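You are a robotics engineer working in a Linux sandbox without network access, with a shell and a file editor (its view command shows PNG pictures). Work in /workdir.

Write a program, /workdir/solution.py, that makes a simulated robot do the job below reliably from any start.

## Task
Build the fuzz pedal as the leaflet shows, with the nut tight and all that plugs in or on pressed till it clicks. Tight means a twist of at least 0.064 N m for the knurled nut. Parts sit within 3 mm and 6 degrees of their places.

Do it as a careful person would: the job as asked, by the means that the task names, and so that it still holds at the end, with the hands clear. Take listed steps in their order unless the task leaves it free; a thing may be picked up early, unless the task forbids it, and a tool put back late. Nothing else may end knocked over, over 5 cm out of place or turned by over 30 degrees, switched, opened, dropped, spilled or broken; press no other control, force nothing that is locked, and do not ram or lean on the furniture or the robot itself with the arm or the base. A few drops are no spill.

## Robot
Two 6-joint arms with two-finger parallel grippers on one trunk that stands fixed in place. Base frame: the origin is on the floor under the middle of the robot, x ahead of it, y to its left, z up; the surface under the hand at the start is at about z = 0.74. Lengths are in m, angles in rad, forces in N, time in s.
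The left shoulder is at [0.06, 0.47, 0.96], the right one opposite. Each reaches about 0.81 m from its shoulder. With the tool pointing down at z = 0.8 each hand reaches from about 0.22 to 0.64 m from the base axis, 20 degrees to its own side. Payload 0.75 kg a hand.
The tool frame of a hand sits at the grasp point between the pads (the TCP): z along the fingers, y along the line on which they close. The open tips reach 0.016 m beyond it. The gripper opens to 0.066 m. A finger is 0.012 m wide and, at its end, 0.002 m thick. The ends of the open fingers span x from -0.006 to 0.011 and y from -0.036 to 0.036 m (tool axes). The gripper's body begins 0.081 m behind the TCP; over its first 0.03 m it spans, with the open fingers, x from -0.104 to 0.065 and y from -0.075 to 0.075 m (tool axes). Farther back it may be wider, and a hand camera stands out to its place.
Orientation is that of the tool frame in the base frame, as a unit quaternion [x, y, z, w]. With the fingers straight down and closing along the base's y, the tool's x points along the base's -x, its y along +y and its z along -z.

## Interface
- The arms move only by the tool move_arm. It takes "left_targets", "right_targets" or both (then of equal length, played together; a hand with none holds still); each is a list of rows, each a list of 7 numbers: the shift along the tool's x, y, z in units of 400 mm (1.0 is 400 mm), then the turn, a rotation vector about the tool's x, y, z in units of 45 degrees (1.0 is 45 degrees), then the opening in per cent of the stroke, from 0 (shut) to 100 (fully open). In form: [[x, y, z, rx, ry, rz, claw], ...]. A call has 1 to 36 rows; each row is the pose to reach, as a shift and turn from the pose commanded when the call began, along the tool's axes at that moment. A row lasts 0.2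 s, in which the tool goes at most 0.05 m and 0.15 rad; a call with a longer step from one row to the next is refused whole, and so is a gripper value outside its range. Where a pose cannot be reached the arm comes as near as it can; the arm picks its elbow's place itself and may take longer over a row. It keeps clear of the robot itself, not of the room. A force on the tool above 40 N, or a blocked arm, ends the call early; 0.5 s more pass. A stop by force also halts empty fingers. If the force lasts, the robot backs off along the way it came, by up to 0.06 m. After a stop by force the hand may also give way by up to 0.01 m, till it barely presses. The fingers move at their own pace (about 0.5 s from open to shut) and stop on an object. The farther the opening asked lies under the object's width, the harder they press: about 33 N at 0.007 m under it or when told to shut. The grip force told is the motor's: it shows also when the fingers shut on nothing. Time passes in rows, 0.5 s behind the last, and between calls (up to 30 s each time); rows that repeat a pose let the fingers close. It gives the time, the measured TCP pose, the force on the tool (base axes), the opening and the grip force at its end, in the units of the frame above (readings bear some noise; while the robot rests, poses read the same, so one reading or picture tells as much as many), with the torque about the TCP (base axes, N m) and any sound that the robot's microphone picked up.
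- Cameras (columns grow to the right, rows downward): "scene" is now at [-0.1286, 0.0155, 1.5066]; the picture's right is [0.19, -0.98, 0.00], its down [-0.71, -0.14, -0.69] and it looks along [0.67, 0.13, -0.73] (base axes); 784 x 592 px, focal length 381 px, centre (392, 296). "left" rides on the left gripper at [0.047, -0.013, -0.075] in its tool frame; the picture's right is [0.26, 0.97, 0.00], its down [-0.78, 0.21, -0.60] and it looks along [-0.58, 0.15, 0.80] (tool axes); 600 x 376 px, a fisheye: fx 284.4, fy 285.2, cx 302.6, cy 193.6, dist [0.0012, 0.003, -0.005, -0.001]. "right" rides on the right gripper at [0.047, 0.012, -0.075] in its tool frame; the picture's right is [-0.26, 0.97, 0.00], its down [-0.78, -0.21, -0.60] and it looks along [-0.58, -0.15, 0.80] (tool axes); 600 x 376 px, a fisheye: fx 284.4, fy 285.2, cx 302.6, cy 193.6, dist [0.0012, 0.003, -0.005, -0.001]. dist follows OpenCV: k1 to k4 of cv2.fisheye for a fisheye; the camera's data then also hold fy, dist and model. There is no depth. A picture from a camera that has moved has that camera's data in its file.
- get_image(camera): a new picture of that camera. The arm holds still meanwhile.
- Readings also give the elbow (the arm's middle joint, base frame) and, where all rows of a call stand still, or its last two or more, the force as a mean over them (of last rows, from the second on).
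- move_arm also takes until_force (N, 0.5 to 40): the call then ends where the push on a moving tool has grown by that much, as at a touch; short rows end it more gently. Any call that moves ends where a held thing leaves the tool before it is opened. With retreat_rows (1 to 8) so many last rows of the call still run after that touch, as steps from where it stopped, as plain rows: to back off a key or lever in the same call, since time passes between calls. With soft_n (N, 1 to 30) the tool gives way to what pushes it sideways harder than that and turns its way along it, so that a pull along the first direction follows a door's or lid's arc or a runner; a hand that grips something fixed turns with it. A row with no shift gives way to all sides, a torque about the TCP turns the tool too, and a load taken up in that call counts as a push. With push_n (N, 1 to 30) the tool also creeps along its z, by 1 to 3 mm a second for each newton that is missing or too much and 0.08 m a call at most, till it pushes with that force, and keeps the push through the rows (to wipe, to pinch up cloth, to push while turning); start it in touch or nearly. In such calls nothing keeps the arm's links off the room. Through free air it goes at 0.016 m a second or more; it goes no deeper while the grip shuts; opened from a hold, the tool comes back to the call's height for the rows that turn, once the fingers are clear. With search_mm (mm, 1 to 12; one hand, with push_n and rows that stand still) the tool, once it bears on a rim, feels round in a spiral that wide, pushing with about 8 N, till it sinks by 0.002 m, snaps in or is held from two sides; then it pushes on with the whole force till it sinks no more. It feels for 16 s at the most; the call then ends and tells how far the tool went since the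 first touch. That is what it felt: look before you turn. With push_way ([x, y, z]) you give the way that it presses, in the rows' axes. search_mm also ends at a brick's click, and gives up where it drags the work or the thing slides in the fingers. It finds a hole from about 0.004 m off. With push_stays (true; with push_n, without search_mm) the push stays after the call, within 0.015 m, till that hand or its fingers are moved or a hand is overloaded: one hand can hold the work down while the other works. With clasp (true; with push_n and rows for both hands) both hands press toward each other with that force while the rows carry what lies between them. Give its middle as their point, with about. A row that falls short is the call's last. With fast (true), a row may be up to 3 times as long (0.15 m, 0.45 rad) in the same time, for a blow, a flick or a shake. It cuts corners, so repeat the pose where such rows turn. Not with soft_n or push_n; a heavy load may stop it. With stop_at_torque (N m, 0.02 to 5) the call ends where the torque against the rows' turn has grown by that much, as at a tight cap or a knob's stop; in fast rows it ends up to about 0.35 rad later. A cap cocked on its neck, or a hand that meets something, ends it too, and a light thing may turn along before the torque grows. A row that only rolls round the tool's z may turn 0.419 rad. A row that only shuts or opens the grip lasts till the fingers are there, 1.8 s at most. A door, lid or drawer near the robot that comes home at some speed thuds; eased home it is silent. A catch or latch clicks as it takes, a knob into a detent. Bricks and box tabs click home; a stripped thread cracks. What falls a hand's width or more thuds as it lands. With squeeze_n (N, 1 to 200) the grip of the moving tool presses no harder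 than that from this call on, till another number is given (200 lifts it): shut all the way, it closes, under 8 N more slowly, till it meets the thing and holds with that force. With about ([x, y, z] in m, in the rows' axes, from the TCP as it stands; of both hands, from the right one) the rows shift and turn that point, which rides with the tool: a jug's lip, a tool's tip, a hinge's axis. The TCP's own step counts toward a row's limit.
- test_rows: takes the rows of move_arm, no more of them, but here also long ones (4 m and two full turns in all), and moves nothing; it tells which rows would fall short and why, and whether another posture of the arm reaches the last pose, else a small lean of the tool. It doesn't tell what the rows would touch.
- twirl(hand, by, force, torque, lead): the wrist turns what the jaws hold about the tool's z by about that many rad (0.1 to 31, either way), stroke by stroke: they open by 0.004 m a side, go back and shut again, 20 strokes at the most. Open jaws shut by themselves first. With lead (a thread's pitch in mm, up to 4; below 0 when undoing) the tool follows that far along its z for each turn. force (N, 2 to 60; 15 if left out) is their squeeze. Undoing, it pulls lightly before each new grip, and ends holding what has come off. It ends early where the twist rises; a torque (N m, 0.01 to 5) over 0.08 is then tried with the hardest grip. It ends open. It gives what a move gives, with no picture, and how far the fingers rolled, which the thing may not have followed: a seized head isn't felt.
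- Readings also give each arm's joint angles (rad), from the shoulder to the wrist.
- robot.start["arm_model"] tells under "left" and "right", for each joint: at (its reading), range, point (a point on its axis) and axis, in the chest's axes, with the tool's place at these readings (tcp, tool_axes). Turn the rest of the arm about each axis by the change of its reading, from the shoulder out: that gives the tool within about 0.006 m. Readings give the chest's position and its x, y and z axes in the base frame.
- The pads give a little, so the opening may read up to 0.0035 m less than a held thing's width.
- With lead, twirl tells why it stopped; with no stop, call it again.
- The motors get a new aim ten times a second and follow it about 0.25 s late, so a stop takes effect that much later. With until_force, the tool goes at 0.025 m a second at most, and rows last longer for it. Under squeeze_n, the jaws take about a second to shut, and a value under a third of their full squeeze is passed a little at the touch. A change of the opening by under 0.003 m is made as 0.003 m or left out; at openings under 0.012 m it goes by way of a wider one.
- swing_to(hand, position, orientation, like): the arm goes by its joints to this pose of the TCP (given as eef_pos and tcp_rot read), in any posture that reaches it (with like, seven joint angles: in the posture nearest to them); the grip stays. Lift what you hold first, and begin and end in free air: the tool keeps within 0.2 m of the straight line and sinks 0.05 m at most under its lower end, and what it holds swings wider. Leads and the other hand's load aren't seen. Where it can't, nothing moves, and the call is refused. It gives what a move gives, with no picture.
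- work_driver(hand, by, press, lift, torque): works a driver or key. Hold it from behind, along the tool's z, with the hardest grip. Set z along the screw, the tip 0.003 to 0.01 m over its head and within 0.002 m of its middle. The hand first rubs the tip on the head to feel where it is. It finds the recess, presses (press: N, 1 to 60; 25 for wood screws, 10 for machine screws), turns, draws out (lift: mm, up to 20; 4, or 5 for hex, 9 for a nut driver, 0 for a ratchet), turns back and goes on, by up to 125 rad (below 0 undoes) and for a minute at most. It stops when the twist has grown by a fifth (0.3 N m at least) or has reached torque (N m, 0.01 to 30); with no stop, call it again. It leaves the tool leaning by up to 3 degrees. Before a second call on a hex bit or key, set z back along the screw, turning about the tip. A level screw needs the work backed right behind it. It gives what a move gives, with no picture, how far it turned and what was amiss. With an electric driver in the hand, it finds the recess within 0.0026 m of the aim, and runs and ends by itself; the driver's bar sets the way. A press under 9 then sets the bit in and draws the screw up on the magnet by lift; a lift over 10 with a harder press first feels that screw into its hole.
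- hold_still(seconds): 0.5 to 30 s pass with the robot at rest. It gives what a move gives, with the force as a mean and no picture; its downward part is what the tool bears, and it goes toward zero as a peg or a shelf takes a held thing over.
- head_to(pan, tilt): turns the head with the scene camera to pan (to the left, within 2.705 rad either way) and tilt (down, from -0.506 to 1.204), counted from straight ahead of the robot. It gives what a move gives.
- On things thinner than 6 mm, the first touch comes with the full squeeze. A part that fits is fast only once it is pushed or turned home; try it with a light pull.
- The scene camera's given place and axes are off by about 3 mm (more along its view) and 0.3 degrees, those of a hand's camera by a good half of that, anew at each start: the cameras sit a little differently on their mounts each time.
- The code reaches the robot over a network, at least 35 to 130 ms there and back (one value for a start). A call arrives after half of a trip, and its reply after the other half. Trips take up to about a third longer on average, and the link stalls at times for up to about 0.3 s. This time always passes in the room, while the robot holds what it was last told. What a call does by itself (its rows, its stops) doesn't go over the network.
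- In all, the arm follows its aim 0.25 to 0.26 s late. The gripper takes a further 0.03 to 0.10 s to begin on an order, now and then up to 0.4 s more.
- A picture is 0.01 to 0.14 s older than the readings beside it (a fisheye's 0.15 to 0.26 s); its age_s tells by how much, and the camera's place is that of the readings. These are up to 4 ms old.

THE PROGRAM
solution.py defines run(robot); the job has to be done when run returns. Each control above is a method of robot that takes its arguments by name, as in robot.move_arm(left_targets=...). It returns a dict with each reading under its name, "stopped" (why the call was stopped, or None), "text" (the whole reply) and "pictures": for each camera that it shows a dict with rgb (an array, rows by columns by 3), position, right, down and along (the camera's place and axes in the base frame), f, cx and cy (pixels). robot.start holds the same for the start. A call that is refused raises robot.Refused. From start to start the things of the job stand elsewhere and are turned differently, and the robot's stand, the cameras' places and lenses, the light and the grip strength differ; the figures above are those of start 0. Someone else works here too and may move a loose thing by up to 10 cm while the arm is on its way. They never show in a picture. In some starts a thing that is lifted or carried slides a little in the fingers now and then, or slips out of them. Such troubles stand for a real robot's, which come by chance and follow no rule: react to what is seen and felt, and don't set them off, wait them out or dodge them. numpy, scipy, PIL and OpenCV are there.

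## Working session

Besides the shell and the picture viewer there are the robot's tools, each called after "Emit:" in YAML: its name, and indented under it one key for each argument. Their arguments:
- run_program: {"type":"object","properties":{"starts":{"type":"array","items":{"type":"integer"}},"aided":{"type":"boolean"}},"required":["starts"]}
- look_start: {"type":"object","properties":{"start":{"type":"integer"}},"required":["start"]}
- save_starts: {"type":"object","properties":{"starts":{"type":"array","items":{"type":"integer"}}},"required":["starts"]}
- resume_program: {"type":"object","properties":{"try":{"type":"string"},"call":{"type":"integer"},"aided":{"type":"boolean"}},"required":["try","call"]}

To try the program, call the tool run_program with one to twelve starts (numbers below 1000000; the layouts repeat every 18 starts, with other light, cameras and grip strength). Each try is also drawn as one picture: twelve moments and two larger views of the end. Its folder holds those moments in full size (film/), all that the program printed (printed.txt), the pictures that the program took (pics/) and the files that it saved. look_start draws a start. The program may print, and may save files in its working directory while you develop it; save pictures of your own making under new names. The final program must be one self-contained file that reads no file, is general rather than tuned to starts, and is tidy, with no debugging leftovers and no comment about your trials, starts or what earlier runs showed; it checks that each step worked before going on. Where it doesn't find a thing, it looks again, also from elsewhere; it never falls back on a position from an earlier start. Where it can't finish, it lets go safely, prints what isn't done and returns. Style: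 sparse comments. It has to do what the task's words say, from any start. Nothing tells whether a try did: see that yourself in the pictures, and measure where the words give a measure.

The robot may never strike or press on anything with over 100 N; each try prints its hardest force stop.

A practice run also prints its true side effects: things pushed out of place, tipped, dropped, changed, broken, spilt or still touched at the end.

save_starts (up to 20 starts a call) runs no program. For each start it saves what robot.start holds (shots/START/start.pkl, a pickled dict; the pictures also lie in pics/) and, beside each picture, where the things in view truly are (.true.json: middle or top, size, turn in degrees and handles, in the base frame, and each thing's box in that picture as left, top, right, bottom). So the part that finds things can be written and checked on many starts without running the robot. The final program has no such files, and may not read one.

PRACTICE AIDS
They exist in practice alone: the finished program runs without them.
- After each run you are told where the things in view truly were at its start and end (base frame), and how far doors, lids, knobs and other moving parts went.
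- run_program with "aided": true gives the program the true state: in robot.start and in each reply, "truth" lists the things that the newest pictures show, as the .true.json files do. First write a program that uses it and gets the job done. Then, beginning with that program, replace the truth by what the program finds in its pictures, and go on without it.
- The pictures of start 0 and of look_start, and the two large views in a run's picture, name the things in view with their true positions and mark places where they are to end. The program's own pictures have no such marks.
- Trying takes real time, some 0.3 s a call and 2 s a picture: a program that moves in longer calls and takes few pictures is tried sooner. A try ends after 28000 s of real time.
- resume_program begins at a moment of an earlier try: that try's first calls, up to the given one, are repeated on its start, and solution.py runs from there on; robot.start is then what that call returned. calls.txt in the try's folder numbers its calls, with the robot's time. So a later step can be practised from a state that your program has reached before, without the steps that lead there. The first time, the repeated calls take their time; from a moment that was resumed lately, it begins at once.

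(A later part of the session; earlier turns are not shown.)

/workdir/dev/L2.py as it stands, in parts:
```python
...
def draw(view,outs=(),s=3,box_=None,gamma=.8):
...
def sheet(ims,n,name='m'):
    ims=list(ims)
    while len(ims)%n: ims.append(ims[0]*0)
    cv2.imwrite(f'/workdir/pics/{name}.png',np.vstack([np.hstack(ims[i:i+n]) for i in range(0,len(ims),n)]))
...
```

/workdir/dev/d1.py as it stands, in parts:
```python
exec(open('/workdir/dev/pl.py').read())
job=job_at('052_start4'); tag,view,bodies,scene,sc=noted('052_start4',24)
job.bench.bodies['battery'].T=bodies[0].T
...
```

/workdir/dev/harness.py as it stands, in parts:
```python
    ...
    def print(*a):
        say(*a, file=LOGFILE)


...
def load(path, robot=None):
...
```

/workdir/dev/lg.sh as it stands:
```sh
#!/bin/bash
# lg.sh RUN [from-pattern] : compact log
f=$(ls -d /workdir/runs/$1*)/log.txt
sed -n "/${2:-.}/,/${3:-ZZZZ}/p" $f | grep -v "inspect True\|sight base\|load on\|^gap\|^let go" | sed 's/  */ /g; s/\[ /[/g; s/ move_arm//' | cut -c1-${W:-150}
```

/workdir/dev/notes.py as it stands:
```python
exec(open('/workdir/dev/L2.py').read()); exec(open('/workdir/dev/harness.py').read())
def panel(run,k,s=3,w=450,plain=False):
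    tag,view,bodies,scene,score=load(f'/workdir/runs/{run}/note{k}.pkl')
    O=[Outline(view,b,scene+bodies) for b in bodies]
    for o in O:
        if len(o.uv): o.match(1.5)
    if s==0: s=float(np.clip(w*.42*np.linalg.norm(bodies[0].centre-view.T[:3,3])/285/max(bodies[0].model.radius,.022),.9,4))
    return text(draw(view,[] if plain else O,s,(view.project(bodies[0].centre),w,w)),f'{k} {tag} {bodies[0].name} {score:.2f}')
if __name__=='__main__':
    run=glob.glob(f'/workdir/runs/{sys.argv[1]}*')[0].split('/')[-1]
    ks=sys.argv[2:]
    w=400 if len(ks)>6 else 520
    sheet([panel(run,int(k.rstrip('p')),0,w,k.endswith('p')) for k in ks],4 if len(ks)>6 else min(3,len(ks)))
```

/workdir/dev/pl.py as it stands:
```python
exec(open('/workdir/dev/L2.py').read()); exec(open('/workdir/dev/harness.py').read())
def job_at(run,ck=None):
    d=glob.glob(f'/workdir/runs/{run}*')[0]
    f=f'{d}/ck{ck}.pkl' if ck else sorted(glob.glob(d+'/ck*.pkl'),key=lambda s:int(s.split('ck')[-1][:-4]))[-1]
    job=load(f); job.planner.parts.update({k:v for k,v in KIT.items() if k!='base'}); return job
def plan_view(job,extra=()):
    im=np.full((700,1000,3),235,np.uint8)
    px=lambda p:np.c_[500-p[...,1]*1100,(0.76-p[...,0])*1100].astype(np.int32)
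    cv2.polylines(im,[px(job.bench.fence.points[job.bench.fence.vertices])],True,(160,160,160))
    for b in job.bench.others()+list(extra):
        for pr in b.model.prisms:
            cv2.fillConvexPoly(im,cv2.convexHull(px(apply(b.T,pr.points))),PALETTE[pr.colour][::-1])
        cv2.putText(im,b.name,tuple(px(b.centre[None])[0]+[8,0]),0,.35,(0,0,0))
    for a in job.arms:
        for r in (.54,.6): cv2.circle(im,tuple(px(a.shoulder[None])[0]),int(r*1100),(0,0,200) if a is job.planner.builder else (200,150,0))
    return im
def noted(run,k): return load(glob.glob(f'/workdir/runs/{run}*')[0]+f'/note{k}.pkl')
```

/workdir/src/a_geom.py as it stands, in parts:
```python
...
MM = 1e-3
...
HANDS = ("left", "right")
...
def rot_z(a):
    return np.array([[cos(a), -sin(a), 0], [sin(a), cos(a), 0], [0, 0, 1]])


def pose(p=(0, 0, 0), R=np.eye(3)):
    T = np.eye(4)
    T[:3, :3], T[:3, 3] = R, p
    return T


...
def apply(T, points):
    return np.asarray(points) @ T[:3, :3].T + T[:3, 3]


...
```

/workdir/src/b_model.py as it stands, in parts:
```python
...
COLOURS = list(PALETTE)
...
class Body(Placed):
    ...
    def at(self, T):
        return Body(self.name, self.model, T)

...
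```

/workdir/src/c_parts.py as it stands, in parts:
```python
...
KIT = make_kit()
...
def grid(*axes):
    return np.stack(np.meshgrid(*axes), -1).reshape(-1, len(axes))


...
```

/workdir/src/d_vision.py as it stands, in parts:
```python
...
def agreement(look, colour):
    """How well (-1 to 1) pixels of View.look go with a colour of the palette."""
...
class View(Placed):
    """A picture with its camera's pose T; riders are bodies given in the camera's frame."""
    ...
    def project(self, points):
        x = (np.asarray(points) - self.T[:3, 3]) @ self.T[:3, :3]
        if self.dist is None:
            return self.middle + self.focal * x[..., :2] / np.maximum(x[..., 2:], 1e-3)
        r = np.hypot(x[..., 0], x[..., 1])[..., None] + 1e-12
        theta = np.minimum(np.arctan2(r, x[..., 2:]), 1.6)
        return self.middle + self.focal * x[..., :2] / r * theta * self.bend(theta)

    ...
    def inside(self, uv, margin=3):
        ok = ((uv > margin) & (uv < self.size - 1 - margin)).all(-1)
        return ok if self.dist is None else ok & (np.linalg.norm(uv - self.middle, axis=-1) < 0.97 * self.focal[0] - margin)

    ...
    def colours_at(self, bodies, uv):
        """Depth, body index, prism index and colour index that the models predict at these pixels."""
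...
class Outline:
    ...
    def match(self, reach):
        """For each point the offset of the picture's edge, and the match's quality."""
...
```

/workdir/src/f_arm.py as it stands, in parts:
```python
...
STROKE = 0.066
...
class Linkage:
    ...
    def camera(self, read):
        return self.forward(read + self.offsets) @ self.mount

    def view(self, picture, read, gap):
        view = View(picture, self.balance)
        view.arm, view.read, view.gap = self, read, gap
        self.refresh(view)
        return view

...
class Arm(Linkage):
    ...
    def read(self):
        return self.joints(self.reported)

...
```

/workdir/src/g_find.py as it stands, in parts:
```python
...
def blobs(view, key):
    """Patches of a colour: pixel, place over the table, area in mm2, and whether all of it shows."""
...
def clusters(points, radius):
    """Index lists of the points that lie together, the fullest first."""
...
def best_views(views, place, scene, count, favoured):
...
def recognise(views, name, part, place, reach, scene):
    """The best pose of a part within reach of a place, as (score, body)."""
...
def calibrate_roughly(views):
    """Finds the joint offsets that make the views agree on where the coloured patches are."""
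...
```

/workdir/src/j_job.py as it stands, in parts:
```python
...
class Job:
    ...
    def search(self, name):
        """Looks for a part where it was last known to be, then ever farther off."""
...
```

```bash
cd /workdir && cat >> dev/pl.py <<'EOF'
def survey_of(run):
    d=glob.glob(f'/workdir/runs/{run}*')[0]
    ck=min(int(s.split('ck')[-1][:-4]) for s in glob.glob(d+'/ck*.pkl'))
    job=job_at(run,ck); L=pickle.load(open(d+'/log.pkl','rb'))[:40]; views=[]
    for a in job.arms:
        a.offsets=np.zeros(6)
        reads=[l[3] for l in L if l[0]==a.hand]
        for f in [f for f in sorted(glob.glob(f'{d}/pics/*_{a.hand}.json')) if '000_' not in f][:13]:
            p=json.load(open(f)); p['rgb']=np.ascontiguousarray(cv2.imread(f[:-4]+'png')[:,:,::-1])
            T=View(p).T; read=min(reads,key=lambda r:np.linalg.norm(a.camera(r)-T))
            views.append(a.view(p,read,STROKE))
    return job,views
EOF
cat > dev/d2.py <<'EOF'
exec(open('/workdir/dev/pl.py').read())
job,views=survey_of('052_start4')
calibrate_roughly(views)
key='orange'; area=9000
seeds=[(view,place,size) for view in views for uv,place,size,_ in blobs(view,key) if 300<size<2.5*area]
for g in clusters([p for _,p,_ in seeds],.06):
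    place=np.mean([seeds[i][1] for i in g],0); ch=best_views(views,place,[],2,[seeds[i][0] for i in g])
    s,b=recognise(ch,'cover',KIT['cover'],place,.06,[])
    print(len(g),place,[int(seeds[i][2]) for i in g],[views.index(v) for v in ch],round(s,2),b and b.centre)
ims=[]
for k in (4,16,20,22,13,17):
    v=views[k]; ims.append(np.hstack([draw(v,(),.8),cv2.resize(cv2.cvtColor(np.uint8((agreement(v.look,COLOURS.index(key))+1)*127),8),None,fx=.8,fy=.8)]))
sheet(ims,2)
EOF
export OMP_NUM_THREADS=1; python3 dev/d2.py
```

```text
14 [ 0.43 -0.17  0.75] [7960, 2425, 4185, 7210, 8958, 7488, 3525, 8282, 5157, 2737, 1744, 6302, 2219, 2751] [18, 23] 0.4 [ 0.41 -0.17  0.75]
4 [ 0.69 -0.17  0.75] [2331, 2739, 2905, 372] [15, 21] 0.07 [ 0.69 -0.12  0.75]
3 [0.2  0.23 0.75] [9624, 2207, 11353] [0, 10] 0.44 [0.19 0.17 0.75]
3 [0.2  0.4  0.75] [2971, 4102, 19786] [1, 11] 0.39 [0.19 0.46 0.76]
3 [ 0.2  -0.05  0.75] [11612, 605, 1179] [24, 3] 0.25 [ 0.2  -0.    0.76]
3 [0.2  0.05 0.75] [1003, 1676, 10829] [11, 16] 0.25 [0.21 0.01 0.76]
3 [ 0.2  -0.18  0.75] [3708, 2874, 2104] [16, 4] 0.28 [ 0.2  -0.22  0.75]
3 [ 0.72 -0.06  0.75] [1455, 2675, 3439] [21, 19] 0.15 [ 0.7  -0.11  0.76]
2 [ 0.2  -0.27  0.75] [11249, 11613] [13, 23] 0.38 [ 0.19 -0.22  0.75]
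2 [ 0.34 -0.42  0.75] [3313, 873] [14, 25] 0.0 None
2 [ 0.54 -0.53  0.75] [382, 2297] [22, 15] 0.12 [ 0.54 -0.59  0.76]
2 [ 0.2  -0.38  0.75] [3681, 16265] [16, 24] 0.39 [ 0.19 -0.34  0.75]
2 [ 0.35 -0.19  0.75] [594, 1324] [16, 23] 0.0 None
1 [0.51 0.37 0.75] [344] [11, 9] 0.0 None
1 [0.19 0.17 0.75] [1512] [11, 3] 0.24 [0.19 0.23 0.75]
1 [ 0.48 -0.17  0.75] [1616] [19, 18] 0.45 [ 0.42 -0.17  0.75]
1 [ 0.72 -0.24  0.75] [390] [19, 22] 0.0 None
1 [ 0.51 -0.41  0.75] [573] [23, 14] 0.0 None
1 [ 0.61 -0.42  0.75] [1136] [25, 15] 0.0 None
1 [ 0.45 -0.54  0.75] [2716] [25, 22] 0.07 [ 0.5  -0.59  0.75]
1 [ 0.33 -0.5   0.75] [493] [25, 13] 0.0 None
```

View /workdir/pics/m.png

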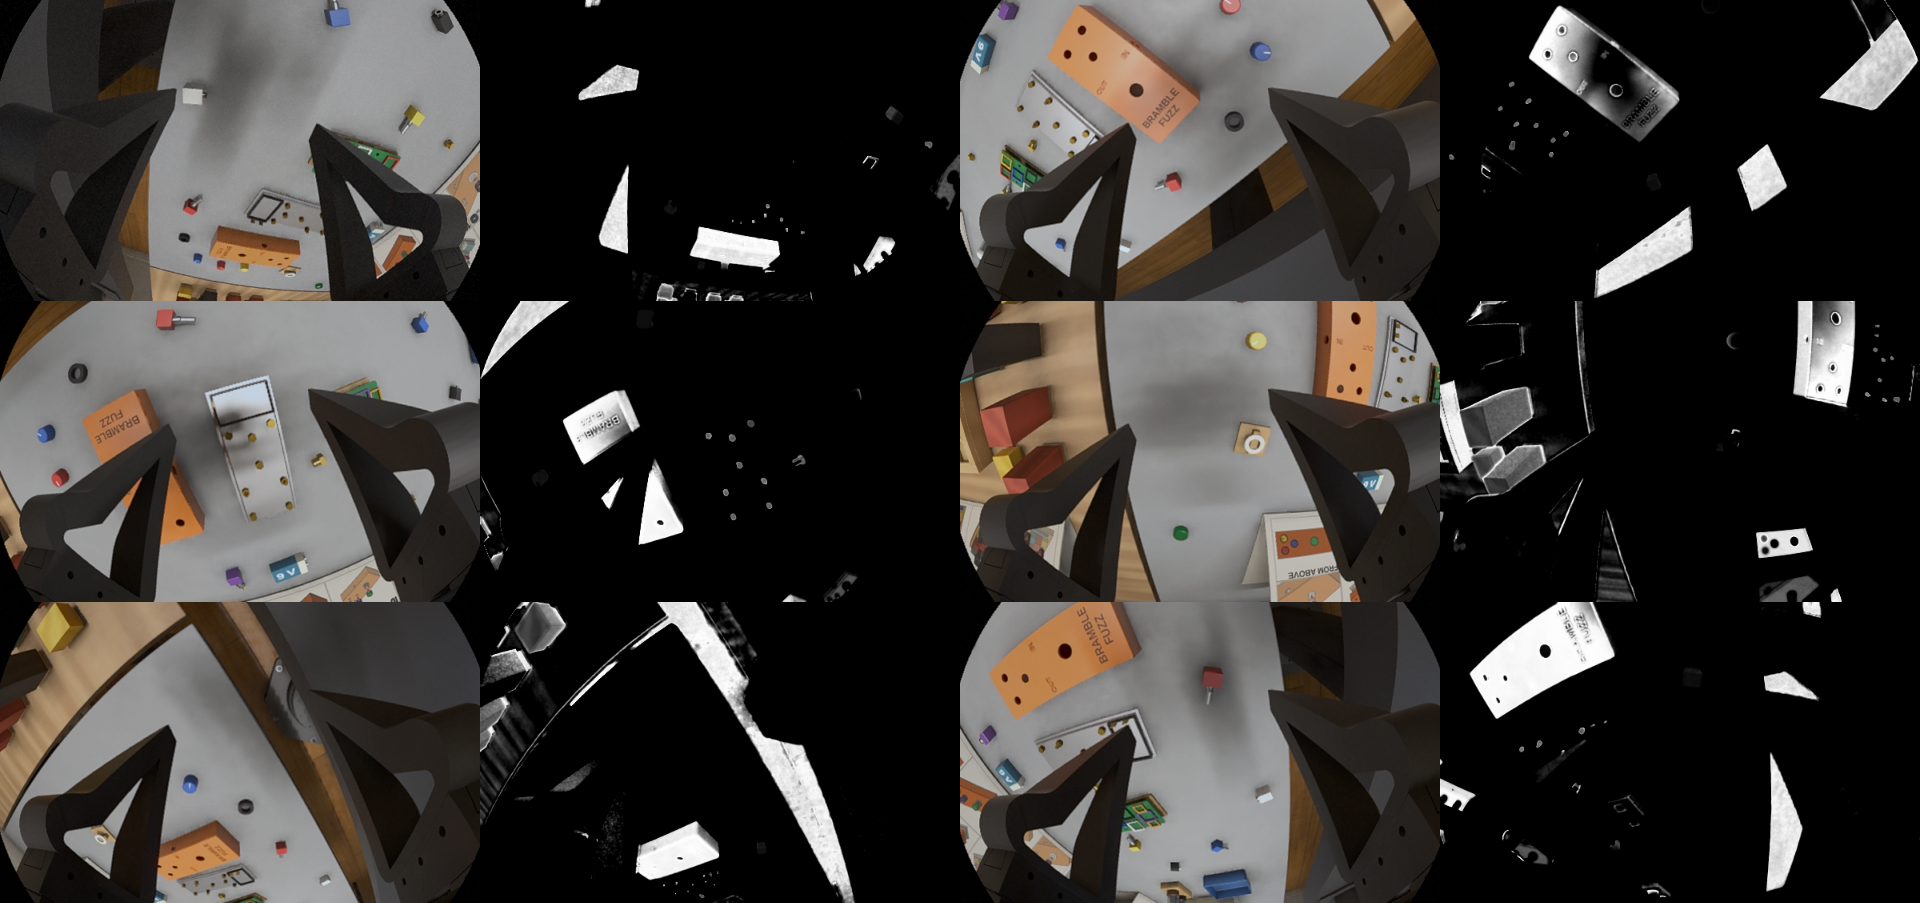

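```bash
cd /workdir && head -1 runs/052_start6/log.txt; sed -n '/===== board/,$p' runs/052_start6/log.txt | cut -c1-260; sed -n 124,134p runs/052_start6/calls.txt | cut -c1-150; cat > dev/pics.py <<'EOF'
import cv2,glob,sys,numpy as np
d=glob.glob(f'/workdir/runs/{sys.argv[1]}*')[0]; a,b=int(sys.argv[2]),int(sys.argv[3])
fs=[f for f in sorted(glob.glob(d+'/pics/*.png')) if a<=int(f.split('/')[-1].split('_')[0])<=b and 'scene' not in f]
n=2 if len(fs)<=4 else 3; w=600 if len(fs)<=6 else 500
ims=[cv2.putText(cv2.resize(cv2.imread(f),(w,w*376//600)),f.split('/')[-1][:-4],(5,15),0,.5,(0,255,255)) for f in fs[:12]]
while len(ims)%n: ims.append(ims[0]*0)
cv2.imwrite('/workdir/pics/m.png',np.vstack([np.hstack(ims[i:i+n]) for i in range(0,len(ims),n)]))
EOF
python3 dev/pics.py 052_start6 124 145
```

```text
{'cover': 0.68, 'base': 0.65, 'battery': 0.5, 'switch': 0.55, 'cap': 0.71, 'red knob': 0.81, 'red pot': 0.58, 'blue knob': 0.71, 'blue pot': 0.61, 'yellow pot': 0.76, 'yellow knob': 0.68, 'board': 0.49, 'transistor 1': 0.74, 'transistor 2': 0.72, 'washer': 0.68, 'white jack': 0.64, 'black jack': 0.65, 'nut': 0.41}
===== board
  note 20 locate board score 0.68 d [0.02 0.24 0.34] [-0.19  0.03  0.03]
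take left board miss [-3.04  1.5  -3.32] tilt 14
gap 0.0 0.020800000000000003 24.0 miss [-0.99  2.26  0.13]
Trouble with fitting the board: the board is not in the fingers
  note 21 search board score 0.30 d [ 75.19 119.91   3.19] [0. 0. 0.]
Not done: no hand can take the board. Still to fit: board, transistor 1, transistor 2, black jack, white jack, blue pot, yellow pot, red pot, switch, cover, washer, nut, cap, blue knob, yellow knob, red knob.
124 269.4 s move_arm
125 274.0 s move_arm
126 274.1 s get_image
127 275.5 s move_arm
128 277.1 s move_arm
129 278.3 s move_arm
130 279.7 s move_arm
131 280.8 s move_arm
132 282.0 s move_arm
133 283.2 s move_arm
134 289.0 s move_arm
```

View /workdir/pics/m.png

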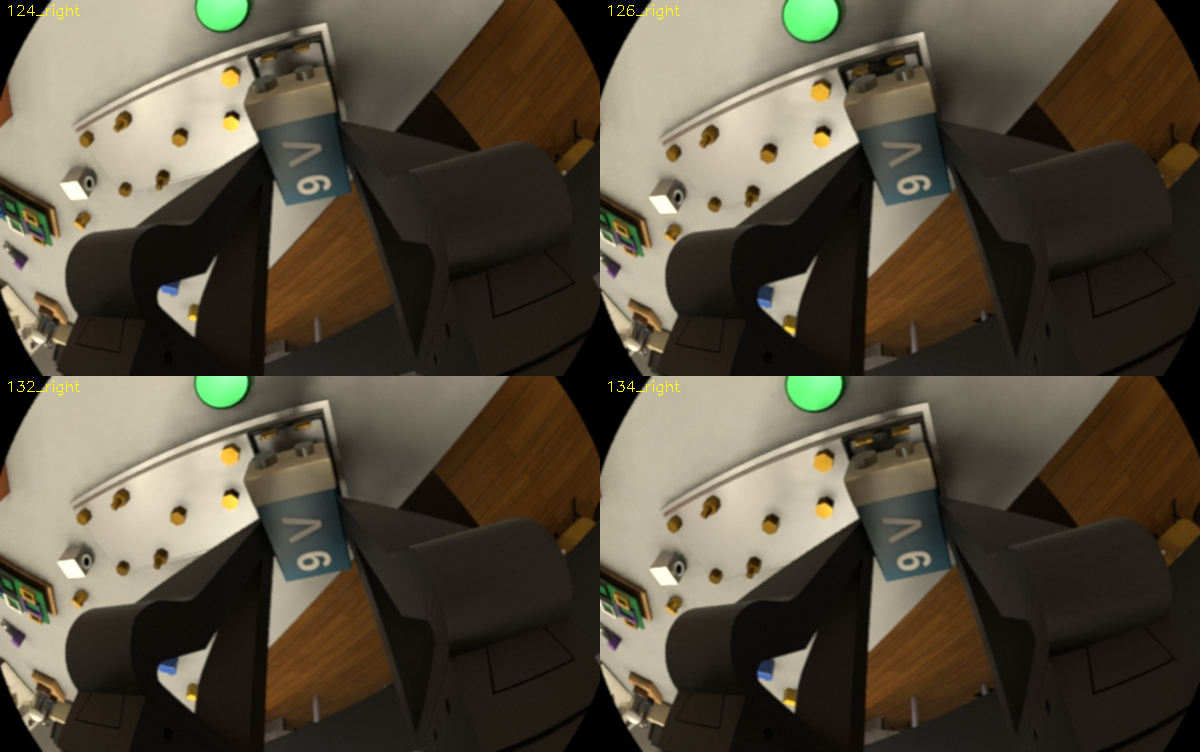

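```bash
cd /workdir && sed -n '/===== washer/,$p' runs/052_start11/log.txt | cut -c1-200; grep -A3 "===== washer" runs/05[2]_start*/log.txt runs/048*/log.txt | grep "take\|gap" | sed 's/runs.//; s/log.txt.//; s/  */ /g' | cut -c1-110; dev/lg.sh 052_start10 "===== black jack" "PUSH" | cut -c1-130
```

```text
===== washer
  note 136 locate washer score 0.68 d [-1.03  0.54  0.07] [ 0.27 -0.46  2.84]
take right washer miss [-1.82  0.2  -0.82] tilt 36
gap 0.0 0.022 25.7 miss [-1.99 -0.05 -0.9 ]
Trouble with fitting the washer: the washer is not in the fingers
  note 137 search washer score 0.31 d [5.74 1.45 7.27] [0. 0. 0.]
Not done: no hand can take the washer. Still to fit: washer, nut, cap, blue knob, yellow knob, red knob.
052_start11/take right washer miss [-1.82 0.2 -0.82] tilt 36
052_start11/gap 0.0 0.022 25.7 miss [-1.99 -0.05 -0.9 ]
052_start5/take right washer miss [-0.45 0.05 0.57] tilt 21
052_start5/gap 0.02 0.022 32.8 miss [-0.37 0.03 0.95]
052_start7/take right washer miss [-0.2 -0.88 0.79] tilt 14
052_start7/gap 0.0208 0.022 33.3 miss [-0.73 -0.69 1.19]
052_start8/take right washer miss [1.16 0.88 1.31] tilt 0
052_start8/gap 0.0208 0.022 32.8 miss [-0.29 -0.1 1.47]
052_start9/take right washer miss [ 1.1 -0.45 0.28] tilt 0
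052_start9/gap 0.0209 0.022 33.2 miss [ 0.96 -0.55 1.13]
048_start0/take right washer miss [-0.74 0.88 -0.03] tilt 21
048_start0/gap 0.0205 0.022 33.0 miss [-0.75 0.8 0.36]
048_start1/take right washer miss [1.37 0.08 0.29] tilt 0
048_start1/gap 0.0208 0.022 33.0 miss [ 0.26 -0.41 0.67]
048_start2/take right washer miss [ 0.28 -0.19 0.49] tilt 21
048_start2/gap 0.0208 0.022 32.1 miss [1.05 0.35 1.03]
048_start3/take right washer miss [2.53 0.18 2.53] tilt 21
048_start3/gap 0.0208 0.022 32.7 miss [ 1.6 -1.4 2.08]
===== black jack
 note 55 locate black jack score 0.69 d [0.4 0.36 0.07] [0.22 0.5 -0.4 ]
take left black jack miss [0.88 -2.14 5.17] tilt 14
ABOVE [-1. -0.42 4.14]
ENTER -1.0 [0.63 -1.34 2.83] [1.9 0.2 8.1]
PRESS 8 [0.58 -1.07 2.71] [-0.9 1. 10.4]
PRESS 14 [0.64 -1.09 2.47] [2. -4.5 16.9]
PRESS 20 [0.53 -0.93 1.95] [0.8 -2.6 24.4]
PRESS 26 [0.53 -0.96 1.78] [0.6 -4.1 31.9]
 slid? 0.27 0.32 [0.59 -0.59 -1.46 0.34 1.6 0.76]
Trouble with fitting the black jack: the pedal is not where it was
put [-1.57 1.51 0.24] [-4.3 3.2 4.5] tilt 14
 note 64 search base score 0.67 d [-0.61 4.68 15.28] [0. 0. 0.]
 note 65 search base score 0.67 d [-0.63 4.69 15.32] [0. 0. 0.]
 note 66 locate black jack score 0.59 d [0.65 -2.79 0.07] [0.28 -0.16 1.07]
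take left black jack miss [-1.62 4.19 -2.31] tilt 14
ABOVE [-0.02 -0.02 5.32]
ENTER -1.0 [-0.01 -0.24 1.53] [-3.1 6.2 4.7]
PRESS 8 [0.08 0.13 0.41] [-0.4 -0.5 10.8]
 [297] heard: snap
PRESS 14 [0.14 0.16 -0.72] [0.9 -3. 15.9]
 note 73 check black jack score 0.61 d [0.15 -0.33 1.17] [0.63 0.05 -0.23]
== checkpoint 303 black jack t=500.5 real=442
===== white jack
 note 74 locate white jack score 0.73 d [0.18 0.88 0.07] [2.02 -0.26 -0.28]
take right white jack miss [-1.69 -0.11 0.58] tilt 28
put [-1.87 -2.11 -0.14] [0.1 0.5 0.7] tilt 28
 note 77 locate white jack score 0.63 d [2.79 5.87 0.1 ] [-0.51 -0.02 2.5 ]
take right white jack miss [0.86 1.15 0.02] tilt 1
 slid? 0.26 0.33 [-1.14 0.1 1.08 0.37 -20.28 0.27]
 slid? 0.29 0.36 [-1.81 -0.38 3.07 3.41 -19.92 0.36]
ABOVE [-0.75 -0.18 5.01]
ENTER -1.0 [-0.56 0.08 1.31] [-0.4 -0.7 5.9]
PRESS 8 [-0.32 -0.01 1.23] [2.1 0.8 12.8]
PRESS 14 [-0.31 -0.16 1.13] [0.5 0.7 16.8]
PRESS 20 [-0.41 -0.6 -0.07] [1.9 3.1 22.7]
PRESS 26 [-0.29 -0.53 -0.66] [1.5 2.7 26.4]
 slid? 0.23 0.34 [-2.2 -0.48 2.87 3.24 -20.23 0.4 ]
 note 83 inspect False white jack score 0.34 d [-2.2 -0.48 2.87] [3.24 -20.23 0.4 ]
Trouble with fitting the white jack: the white jack has slid in the fingers
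 slid? 0.26 0.37 [0.16 -0.17 -1.58 0.3 -0.12 0.5 ]
put [-1.5 -2.11 0.99] [-4.3 -4. 1.5] tilt 1
 note 85 locate white jack score 0.62 d [-0.21 0.56 0.04] [-0.99 0.22 -1. ]
take right white jack miss [0.74 -1.35 1.38] tilt 1
 slid? 0.33 0.37 [-0.09 -0.14 -0.72 -0.02 -1.13 0.81]
 slid? 0.29 0.35 [0.18 -0.16 -1.14 0.39 -0.72 0.83]
 slid? 0.3 0.38 [0.3 -0.02 -1.33 -0.22 -0.6 1.19]
ABOVE [0.2 -0.54 6.37]
ENTER -1.0 [0.17 -0.13 1.47] [-5.4 -7.7 7.9]
PRESS 8 [0.27 -0.33 1.27] [0.1 1.2 13.6]
PRESS 14 [0.28 -0.45 1.18] [0. 1.1 16.5]
PRESS 20 [0.09 -0.7 0.08] [2. 2.6 19.2]
PRESS 26 [0.21 -0.77 -0.01] [2.1 3.2 29.3]
 slid? 0.29 0.36 [-0.2 -0.29 -0.77 0.69 -0.95 0.69]
 slid? 0.22 0.33 [5.38 -0.13 3.28 2.96 -4.53 1.29]
 note 93 inspect False white jack score 0.33 d [5.38 -0.13 3.28] [2.96 -4.53 1.29]
Trouble with fitting the white jack: the white jack has slid in the fingers
put [0.2 -0.98 0.16] [-0.9 -0.7 6.8] tilt 1
 note 95 locate white jack score 0.54 d [-1.19 -1.25 0.06] [-0.57 -0.11 -0.27]
take right white jack miss [-1.05 -0.5 0.44] tilt 7
 slid? 0.29 0.37 [-0.04 -0.37 -1.09 0.6 -0.66 0.47]
 slid? 0.29 0.39 [0.2 -0.09 -1.47 -0.25 -0.31 0.67]
ABOVE [-0.14 -0.44 5.56]
ENTER -1.0 [0.13 -0.12 0.96] [-3.6 -3.7 6.1]
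PRESS 8 [0.35 -0.28 0.87] [-1. -0.3 10.4]
PRESS 14 [0.32 -0.55 0.65] [0.7 0.1 15.7]
PRESS 20 [0.12 -0.74 -0.15] [-0.8 -1. 19.8]
PRESS 26 [0.22 -0.84 -0.15] [1. 1.7 26.6]
 slid? 0.25 0.42 [-0.13 -0.19 -1.48 0.35 -1.38 0.33]
 slid? 0.29 0.4 [-0.16 -0.24 -1.3 0.47 -1.25 0.32]
ABOVE [0.08 0.22 5.18]
ENTER -1.0 [0.87 0.14 1.77] [-1.1 -0.9 4.9]
PRESS 8 [0.57 -0.21 0.86] [0.6 2.2 9.4]
PRESS 14 [0.7 -0.34 0.69] [1.8 3. 16.3]
PRESS 20 [0.7 -0.43 -0.52] [1.8 3.5 21.6]
PRESS 26 [0.79 -0.42 -0.62] [2.1 4.2 29.8]
 slid? 0.23 0.38 [-0.27 -0.15 -1.62 -0.12 -1.32 0.38]
 slid? 0.25 0.4 [-0.21 -0.19 -1.72 -0.07 -1.13 0.26]
ABOVE [0.21 -0.59 5.74]
ENTER -1.0 [-0.11 -0.88 0.44] [-1.3 -1.6 4.4]
PRESS 8 [0.1 -0.93 0.34] [0. 0.5 10.4]
PRESS 14 [0.04 -1.17 0.17] [1.6 3.4 16.3]
PRESS 20 [0.34 -1.46 -1.03] [2.4 4.2 19.7]
PRESS 26 [0.46 -1.53 -1.02] [2.9 4.4 26.1]
 note 110 check white jack score 0.66 d [-0.23 -0.38 1.06] [0.12 -0.64 -0.99]
PUSH white jack 8 [0.06 1.92 0.78] [1.7 2.5 13.2]
```

```bash
cd /workdir && export OMP_NUM_THREADS=1; python3 dev/notes.py 052_start10 74p 74 77p 78p 83 95p 110p 58 && cp pics/m.png pics/m2.png && python3 dev/notes.py 052_start11 136p 136 137
```

```text
(no output)
```

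View /workdir/pics/m2.png

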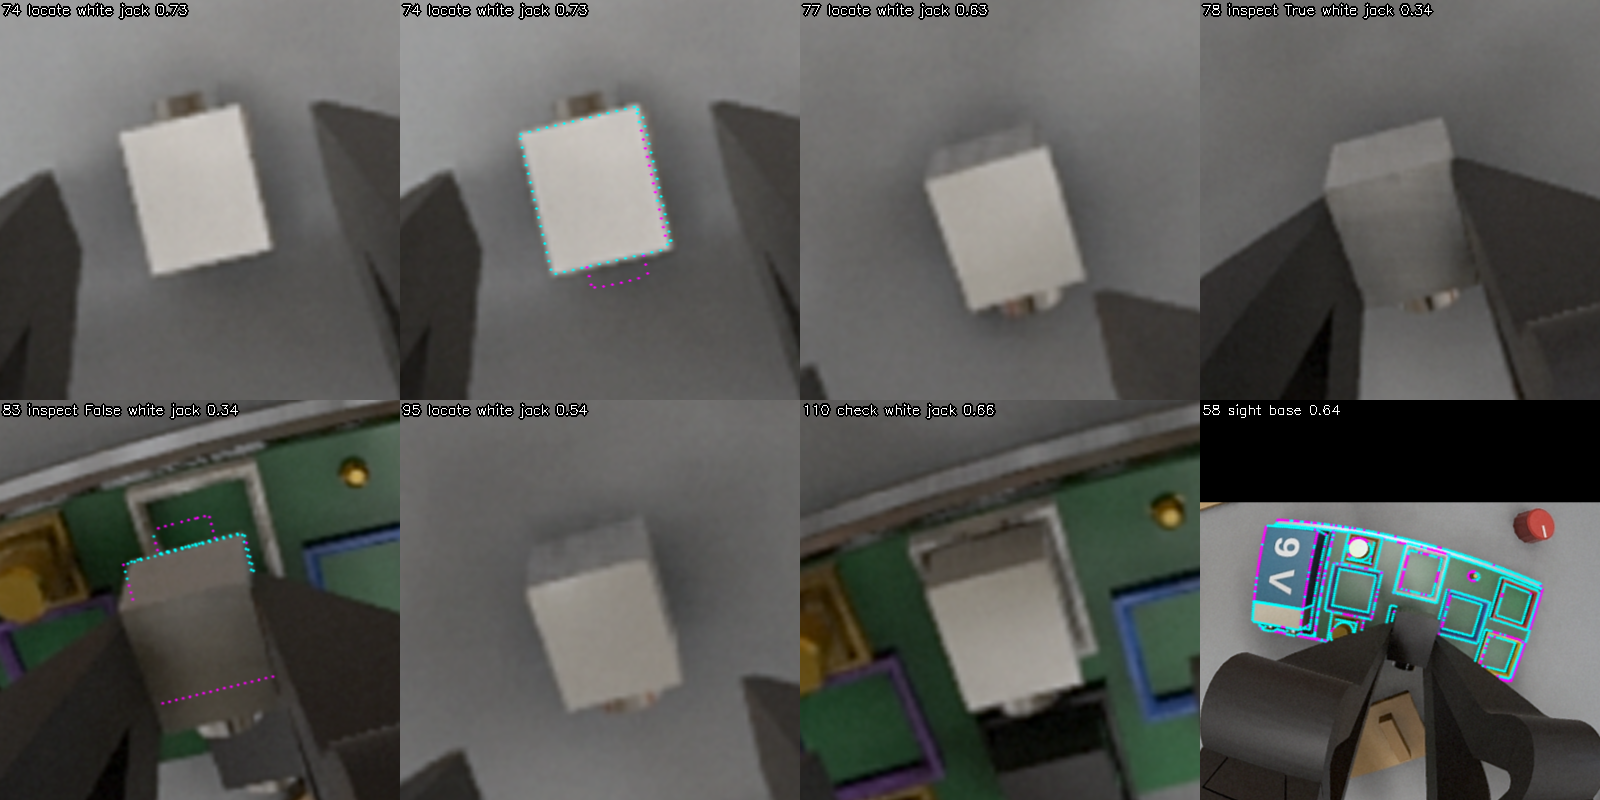

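View /workdir/pics/m.png

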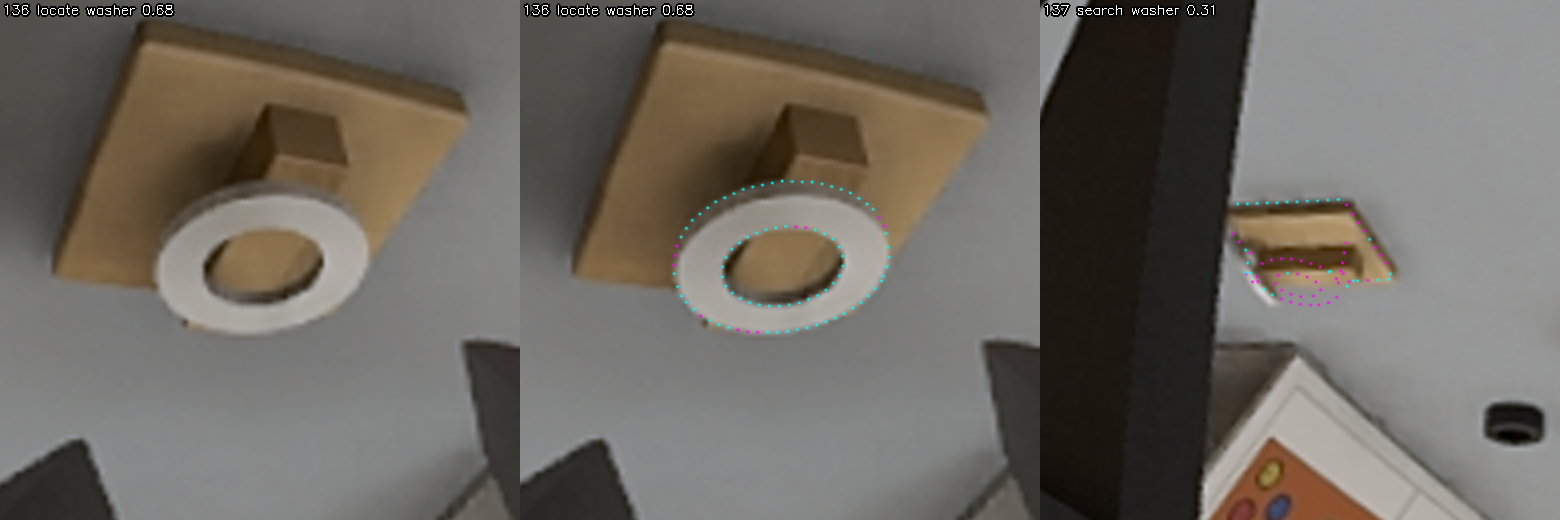

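```bash
cd /workdir && cat > dev/fr2.py <<'EOF'
exec(open('/workdir/dev/L2.py').read()); exec(open('/workdir/dev/harness.py').read())
for run in sorted(glob.glob('/workdir/runs/048*')+glob.glob('/workdir/runs/052*')):
    L=pickle.load(open(run+'/log.pkl','rb'))
    for hand in HANDS:
        out=[];sd=[]
        for j in range(6):
            v=[]
            for p,(h,k,aim,read,F,M,lean) in zip(L,L[1:]):
                if h==hand==p[0] and k and np.abs(read-p[3]).max()<.12 and lean[j]*p[6][j]<-.9 and abs(read[j]-p[3][j])>.002 and max(F[2],p[4][2])<5:
                    v.append(((aim-read)[j]-(p[2]-p[3])[j])/2*lean[j]/([5.3,8.5+8.5*abs(read[1]),7.5,3,2,4.5][j]*1e-3))
            out.append(np.median(v) if len(v)>5 else np.nan); sd.append(1.48*np.median(np.abs(np.array(v)-out[-1])) if len(v)>5 else np.nan)
        if not np.isnan(out).all(): print(run[-7:],hand[0],np.array(out),'sd',np.array(sd))
EOF
export OMP_NUM_THREADS=1; python3 dev/fr2.py; grep -h "^take" runs/048*/log.txt runs/052*/log.txt | python3 -c "
import sys,re,numpy as np
M=np.array([[float(x) for x in re.search(r'\[(.*)\]',l).group(1).split()] for l in sys.stdin]); print(len(M),M.mean(0),M.std(0),np.percentile(np.hypot(M[:,0],M[:,1]),[50,90,98]),np.percentile(M[:,2],[1,5,50,95,99]))"
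```

```text
_start0 l [ 0.84  0.89  0.69  0.47 -0.25  0.58] sd [0.2  0.15 0.3  0.37 1.36 0.39]
_start0 r [ 0.95  0.95  0.64  0.18 -0.84  0.52] sd [0.12 0.12 0.42 0.41 1.42 0.5 ]
_start1 l [ 0.8   0.92  0.5  -0.08  0.89  0.63] sd [0.17 0.05 0.37 0.82 1.75 0.5 ]
_start1 r [0.84 0.9  0.61 0.3  0.31 0.7 ] sd [0.21 0.12 0.26 0.58 1.45 0.43]
_start2 l [0.9  0.95 0.66 0.3  0.13 0.69] sd [0.15 0.09 0.35 0.42 1.46 0.48]
_start2 r [0.76 0.83 0.73 0.26 0.42 0.52] sd [0.11 0.09 0.15 0.5  1.45 0.24]
_start3 l [0.79 0.98 0.89 0.24 0.41 0.67] sd [0.21 0.09 0.22 0.71 2.18 0.58]
_start3 r [0.74 0.95 0.68 0.2  0.43 0.6 ] sd [0.2  0.12 0.44 0.66 1.35 0.61]
start10 l [0.66 0.92 0.65 0.04 0.22 0.86] sd [0.2  0.14 0.43 0.44 1.22 0.31]
start10 r [0.82 1.01 0.63 0.17 0.31 0.8 ] sd [0.2  0.16 0.27 0.44 1.44 0.66]
start11 l [0.73 0.96 0.7  0.28 0.29 0.94] sd [0.19 0.12 0.3  0.58 1.46 0.65]
_start4 l [0.67 1.   0.67 0.49 0.19 0.81] sd [0.14 0.07 0.21 0.27 0.9  0.39]
_start5 l [1.06 0.93 0.74 0.39 0.26 0.87] sd [0.16 0.11 0.24 0.52 1.53 0.66]
_start5 r [0.84 0.89 0.72 0.36 0.27 0.75] sd [0.12 0.13 0.29 0.48 2.01 0.55]
_start6 r [ nan  nan 0.93 0.39  nan  nan] sd [ nan  nan 0.24 0.27  nan  nan]
_start7 l [  nan  0.93  0.78  0.69 -0.17  0.94] sd [ nan 0.11 0.29 0.45 1.82 0.26]
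_start7 r [ 0.84  0.86  0.64  0.44 -0.2   0.62] sd [0.16 0.15 0.28 0.44 1.31 0.47]
_start8 l [1.03 0.89 0.76 0.33 0.24 0.9 ] sd [0.31 0.15 0.33 0.62 1.52 0.5 ]
_start8 r [0.77 0.91 0.76 0.38 0.35 0.82] sd [0.2  0.18 0.33 0.48 1.45 0.62]
_start9 l [0.86 0.86 0.51 0.39 0.52 1.08] sd [0.12 0.08 0.41 0.53 0.51 0.99]
_start9 r [0.97 0.88 0.55 0.41 0.37 0.77] sd [0.13 0.08 0.41 0.37 1.24 0.52]
286 [ 0.08769231 -0.03713287  0.43870629] [1.03363247 0.93218753 0.8531206 ] [1.07635734 2.10324998 2.90401143] [-1.0535 -0.6875  0.35    1.8125  2.6245]
```

```bash
cd /workdir && cat > dev/jk.py <<'EOF'
exec(open('/workdir/dev/pl.py').read())
def rough(view,body,scene):
    P=grid([10.2,11.5],np.linspace(-5.5,5.5,16),[11]).reshape(16,2,3).transpose(1,0,2)*MM
    out=[]
    for pts in P:
        world=apply(body.T,pts); uv=view.project(world)
        depth=view.colours_at([body]+scene,uv)[0]
        shown=view.inside(uv)&(depth>np.linalg.norm(world-view.T[:3,3],axis=1)-1.5*MM)
        if shown.sum()>3:
            l=cv2.remap(view.look,np.float32(uv[None,shown]),None,cv2.INTER_LINEAR)[0]
            out.append((np.abs(np.diff(l[:,2])).mean(),l[:,3].mean(),shown.sum()))
        else: out.append((0,0,0))
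    return np.array(out)
ims=[]
for run in sorted(glob.glob('/workdir/runs/048*')+glob.glob('/workdir/runs/052*')):
    for l in open(run+'/log.txt'):
        m=re.match(r'\s+note (\d+) (locate) (\w+) jack',l)
        if m:
            tag,view,bodies,scene,sc=load(f'{run}/note{m.group(1)}.pkl'); b=bodies[0]
            if 'start10' in run and m.group(3)=='white': b.T=b.T@pose(R=rot_z(pi))
            r,w=rough(view,b,scene),rough(view,b.at(b.T@pose(R=rot_z(pi))),scene)
            print(run[-7:],m.group(3)[0],'right %.3f %d wrong %.3f %d'%(r[1,0],r[1,2],w[1,0],w[1,2]),'| inner %.3f %d  %.3f %d'%(r[0,0],r[0,2],w[0,0],w[0,2]))
EOF
export OMP_NUM_THREADS=1; python3 dev/jk.py;  grep -h -A1 "slid?" runs/048*/log.txt runs/052_start[5-9]*/log.txt runs/052_start11*/log.txt | grep -v "^--" | paste - - | sed 's/  */ /g; s/\[ /[/g' | awk '{$1=$1};1' | sed 's/note [0-9]* inspect//; s/score.*//' | grep "False\|jack" | cut -c1-100
```

```text
_start0 b right 0.185 16 wrong 0.021 16 | inner 0.151 16  0.022 16
_start0 b right 0.120 16 wrong 0.029 16 | inner 0.000 0  0.018 16
_start0 w right 0.118 16 wrong 0.031 16 | inner 0.000 0  0.020 16
_start1 b right 0.000 0 wrong 0.035 16 | inner 0.000 0  0.036 16
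_start1 w right 0.267 16 wrong 0.038 16 | inner 0.278 16  0.045 16
_start1 w right 0.143 16 wrong 0.025 16 | inner 0.000 0  0.019 16
_start2 b right 0.202 16 wrong 0.023 16 | inner 0.263 16  0.000 0
_start2 w right 0.223 16 wrong 0.013 16 | inner 0.000 0  0.010 16
_start3 b right 0.161 16 wrong 0.037 16 | inner 0.000 0  0.038 16
_start3 w right 0.094 16 wrong 0.030 16 | inner 0.000 0  0.026 16
start10 b right 0.441 16 wrong 0.014 16 | inner 0.341 16  0.027 16
start10 b right 0.373 16 wrong 0.013 16 | inner 0.269 16  0.021 16
start10 w right 0.095 16 wrong 0.015 16 | inner 0.085 16  0.036 16
start10 w right 0.147 16 wrong 0.016 16 | inner 0.000 0  0.015 16
start10 w right 0.115 16 wrong 0.020 16 | inner 0.000 0  0.018 16
start10 w right 0.048 16 wrong 0.019 16 | inner 0.000 0  0.010 16
start11 b right 0.171 16 wrong 0.021 16 | inner 0.153 16  0.027 16
start11 b right 0.139 16 wrong 0.028 16 | inner 0.000 0  0.011 16
start11 w right 0.077 16 wrong 0.018 16 | inner 0.179 16  0.000 0
_start5 b right 0.115 16 wrong 0.044 16 | inner 0.000 0  0.052 16
_start5 w right 0.168 16 wrong 0.016 16 | inner 0.167 16  0.000 0
_start7 b right 0.142 16 wrong 0.011 16 | inner 0.000 0  0.022 16
_start7 w right 0.127 16 wrong 0.015 16 | inner 0.000 0  0.014 16
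_start8 b right 0.236 16 wrong 0.011 16 | inner 0.263 16  0.016 16
_start8 b right 0.192 16 wrong 0.027 16 | inner 0.000 0  0.016 16
_start8 w right 0.078 16 wrong 0.010 16 | inner 0.000 0  0.010 16
_start9 b right 0.115 16 wrong 0.032 16 | inner 0.000 0  0.021 16
_start9 w right 0.000 0 wrong 0.011 16 | inner 0.000 0  0.005 16
slid? 0.24 0.26 [3.54 -0.19 -1.37 -0.93 7.5 -1.81]  True black jack 
slid? 0.29 0.46 [0.48 0. 2.13 0.11 -0.9 -0.69]  True white jack 
slid? 0.31 0.51 [0.22 0.21 2.68 -0.47 -0.73 -0.52]  True white jack 
slid? 0.54 0.64 [-1.98 -0.97 -1.6 -2.12 -0.34 -5.77]  False yellow pot 
slid? 0.66 0.68 [2.11 -0.11 0.79 0.29 -1.41 0.92]  False washer 
slid? 0.7 0.71 [2.25 -0.05 0.44 0.14 -1.31 -0.45]  False washer 
slid? 0.27 0.33 [0.09 -0.3 -1.32 0.32 -1.41 0.69]  True white jack 
slid? 0.31 0.4 [0.18 -0.27 -1.36 0.42 -1.16 -0.03]  True white jack 
slid? 0.79 0.8 [-2.45 -0.22 -0.37 -0.14 -0.52 -2.14]  False yellow knob 
slid? 0.79 0.81 [-2.65 -0.33 0.12 -0.08 -1.91 -2.51]  False yellow knob 
slid? 0.54 0.64 [-3.42 0.28 3.08 0.63 3.37 0.75]  False transistor 2 
slid? 0.32 0.32 [0.3 0.11 -0.19 -0.02 -0.55 -0.58]  True white jack 
slid? -0.05 0.15 [-7.08 0.07 0.03 0.26 8.69 3.24]  False yellow pot 
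slid? 0.28 0.39 [-0.69 0.36 2.17 0.82 -0.71 0.45]  True black jack 
slid? 0.31 0.47 [-4.9 0.17 2.96 0.75 -14.25 0.22]  True black jack 
slid? 0.31 0.51 [-0.15 -0.01 -1.51 -0.09 -0.13 -0.12]  True white jack 
slid? 0.45 0.5 [-2.64 -0.05 0.61 -0.61 0.3 0.15]  False blue pot 
slid? 0.53 0.55 [-2.43 -0.02 0.45 -0.51 0.7 0.24]  False blue pot 
slid? 0.53 0.55 [-1.39 0.22 -0.87 0.37 0.67 -0.33]  False red pot 
slid? 0.45 0.54 [-0.94 0.16 -1.76 0.31 1.07 -0.69]  False red pot 
slid? 0.15 0.31 [1.34 0.35 1. 1.18 -3.01 6.27]  False transistor 1 
slid? 0.19 0.61 [0.58 -0.1 3.62 0.24 -4.21 9.56]  False transistor 1 
slid? 0.28 0.34 [0.97 0.15 -0.93 -0.79 7.47 -0.25]  True white jack 
slid? 0.3 0.42 [0.39 0.1 -1.09 -0.87 -0.74 -1.25]  True white jack 
slid? 0.51 0.59 [-2.53 0.11 1.18 0.37 1. 0.04]  False yellow pot 
slid? 0.45 0.54 [-2.38 0.08 0.99 0.29 1.47 -0.38]  False yellow pot 
```

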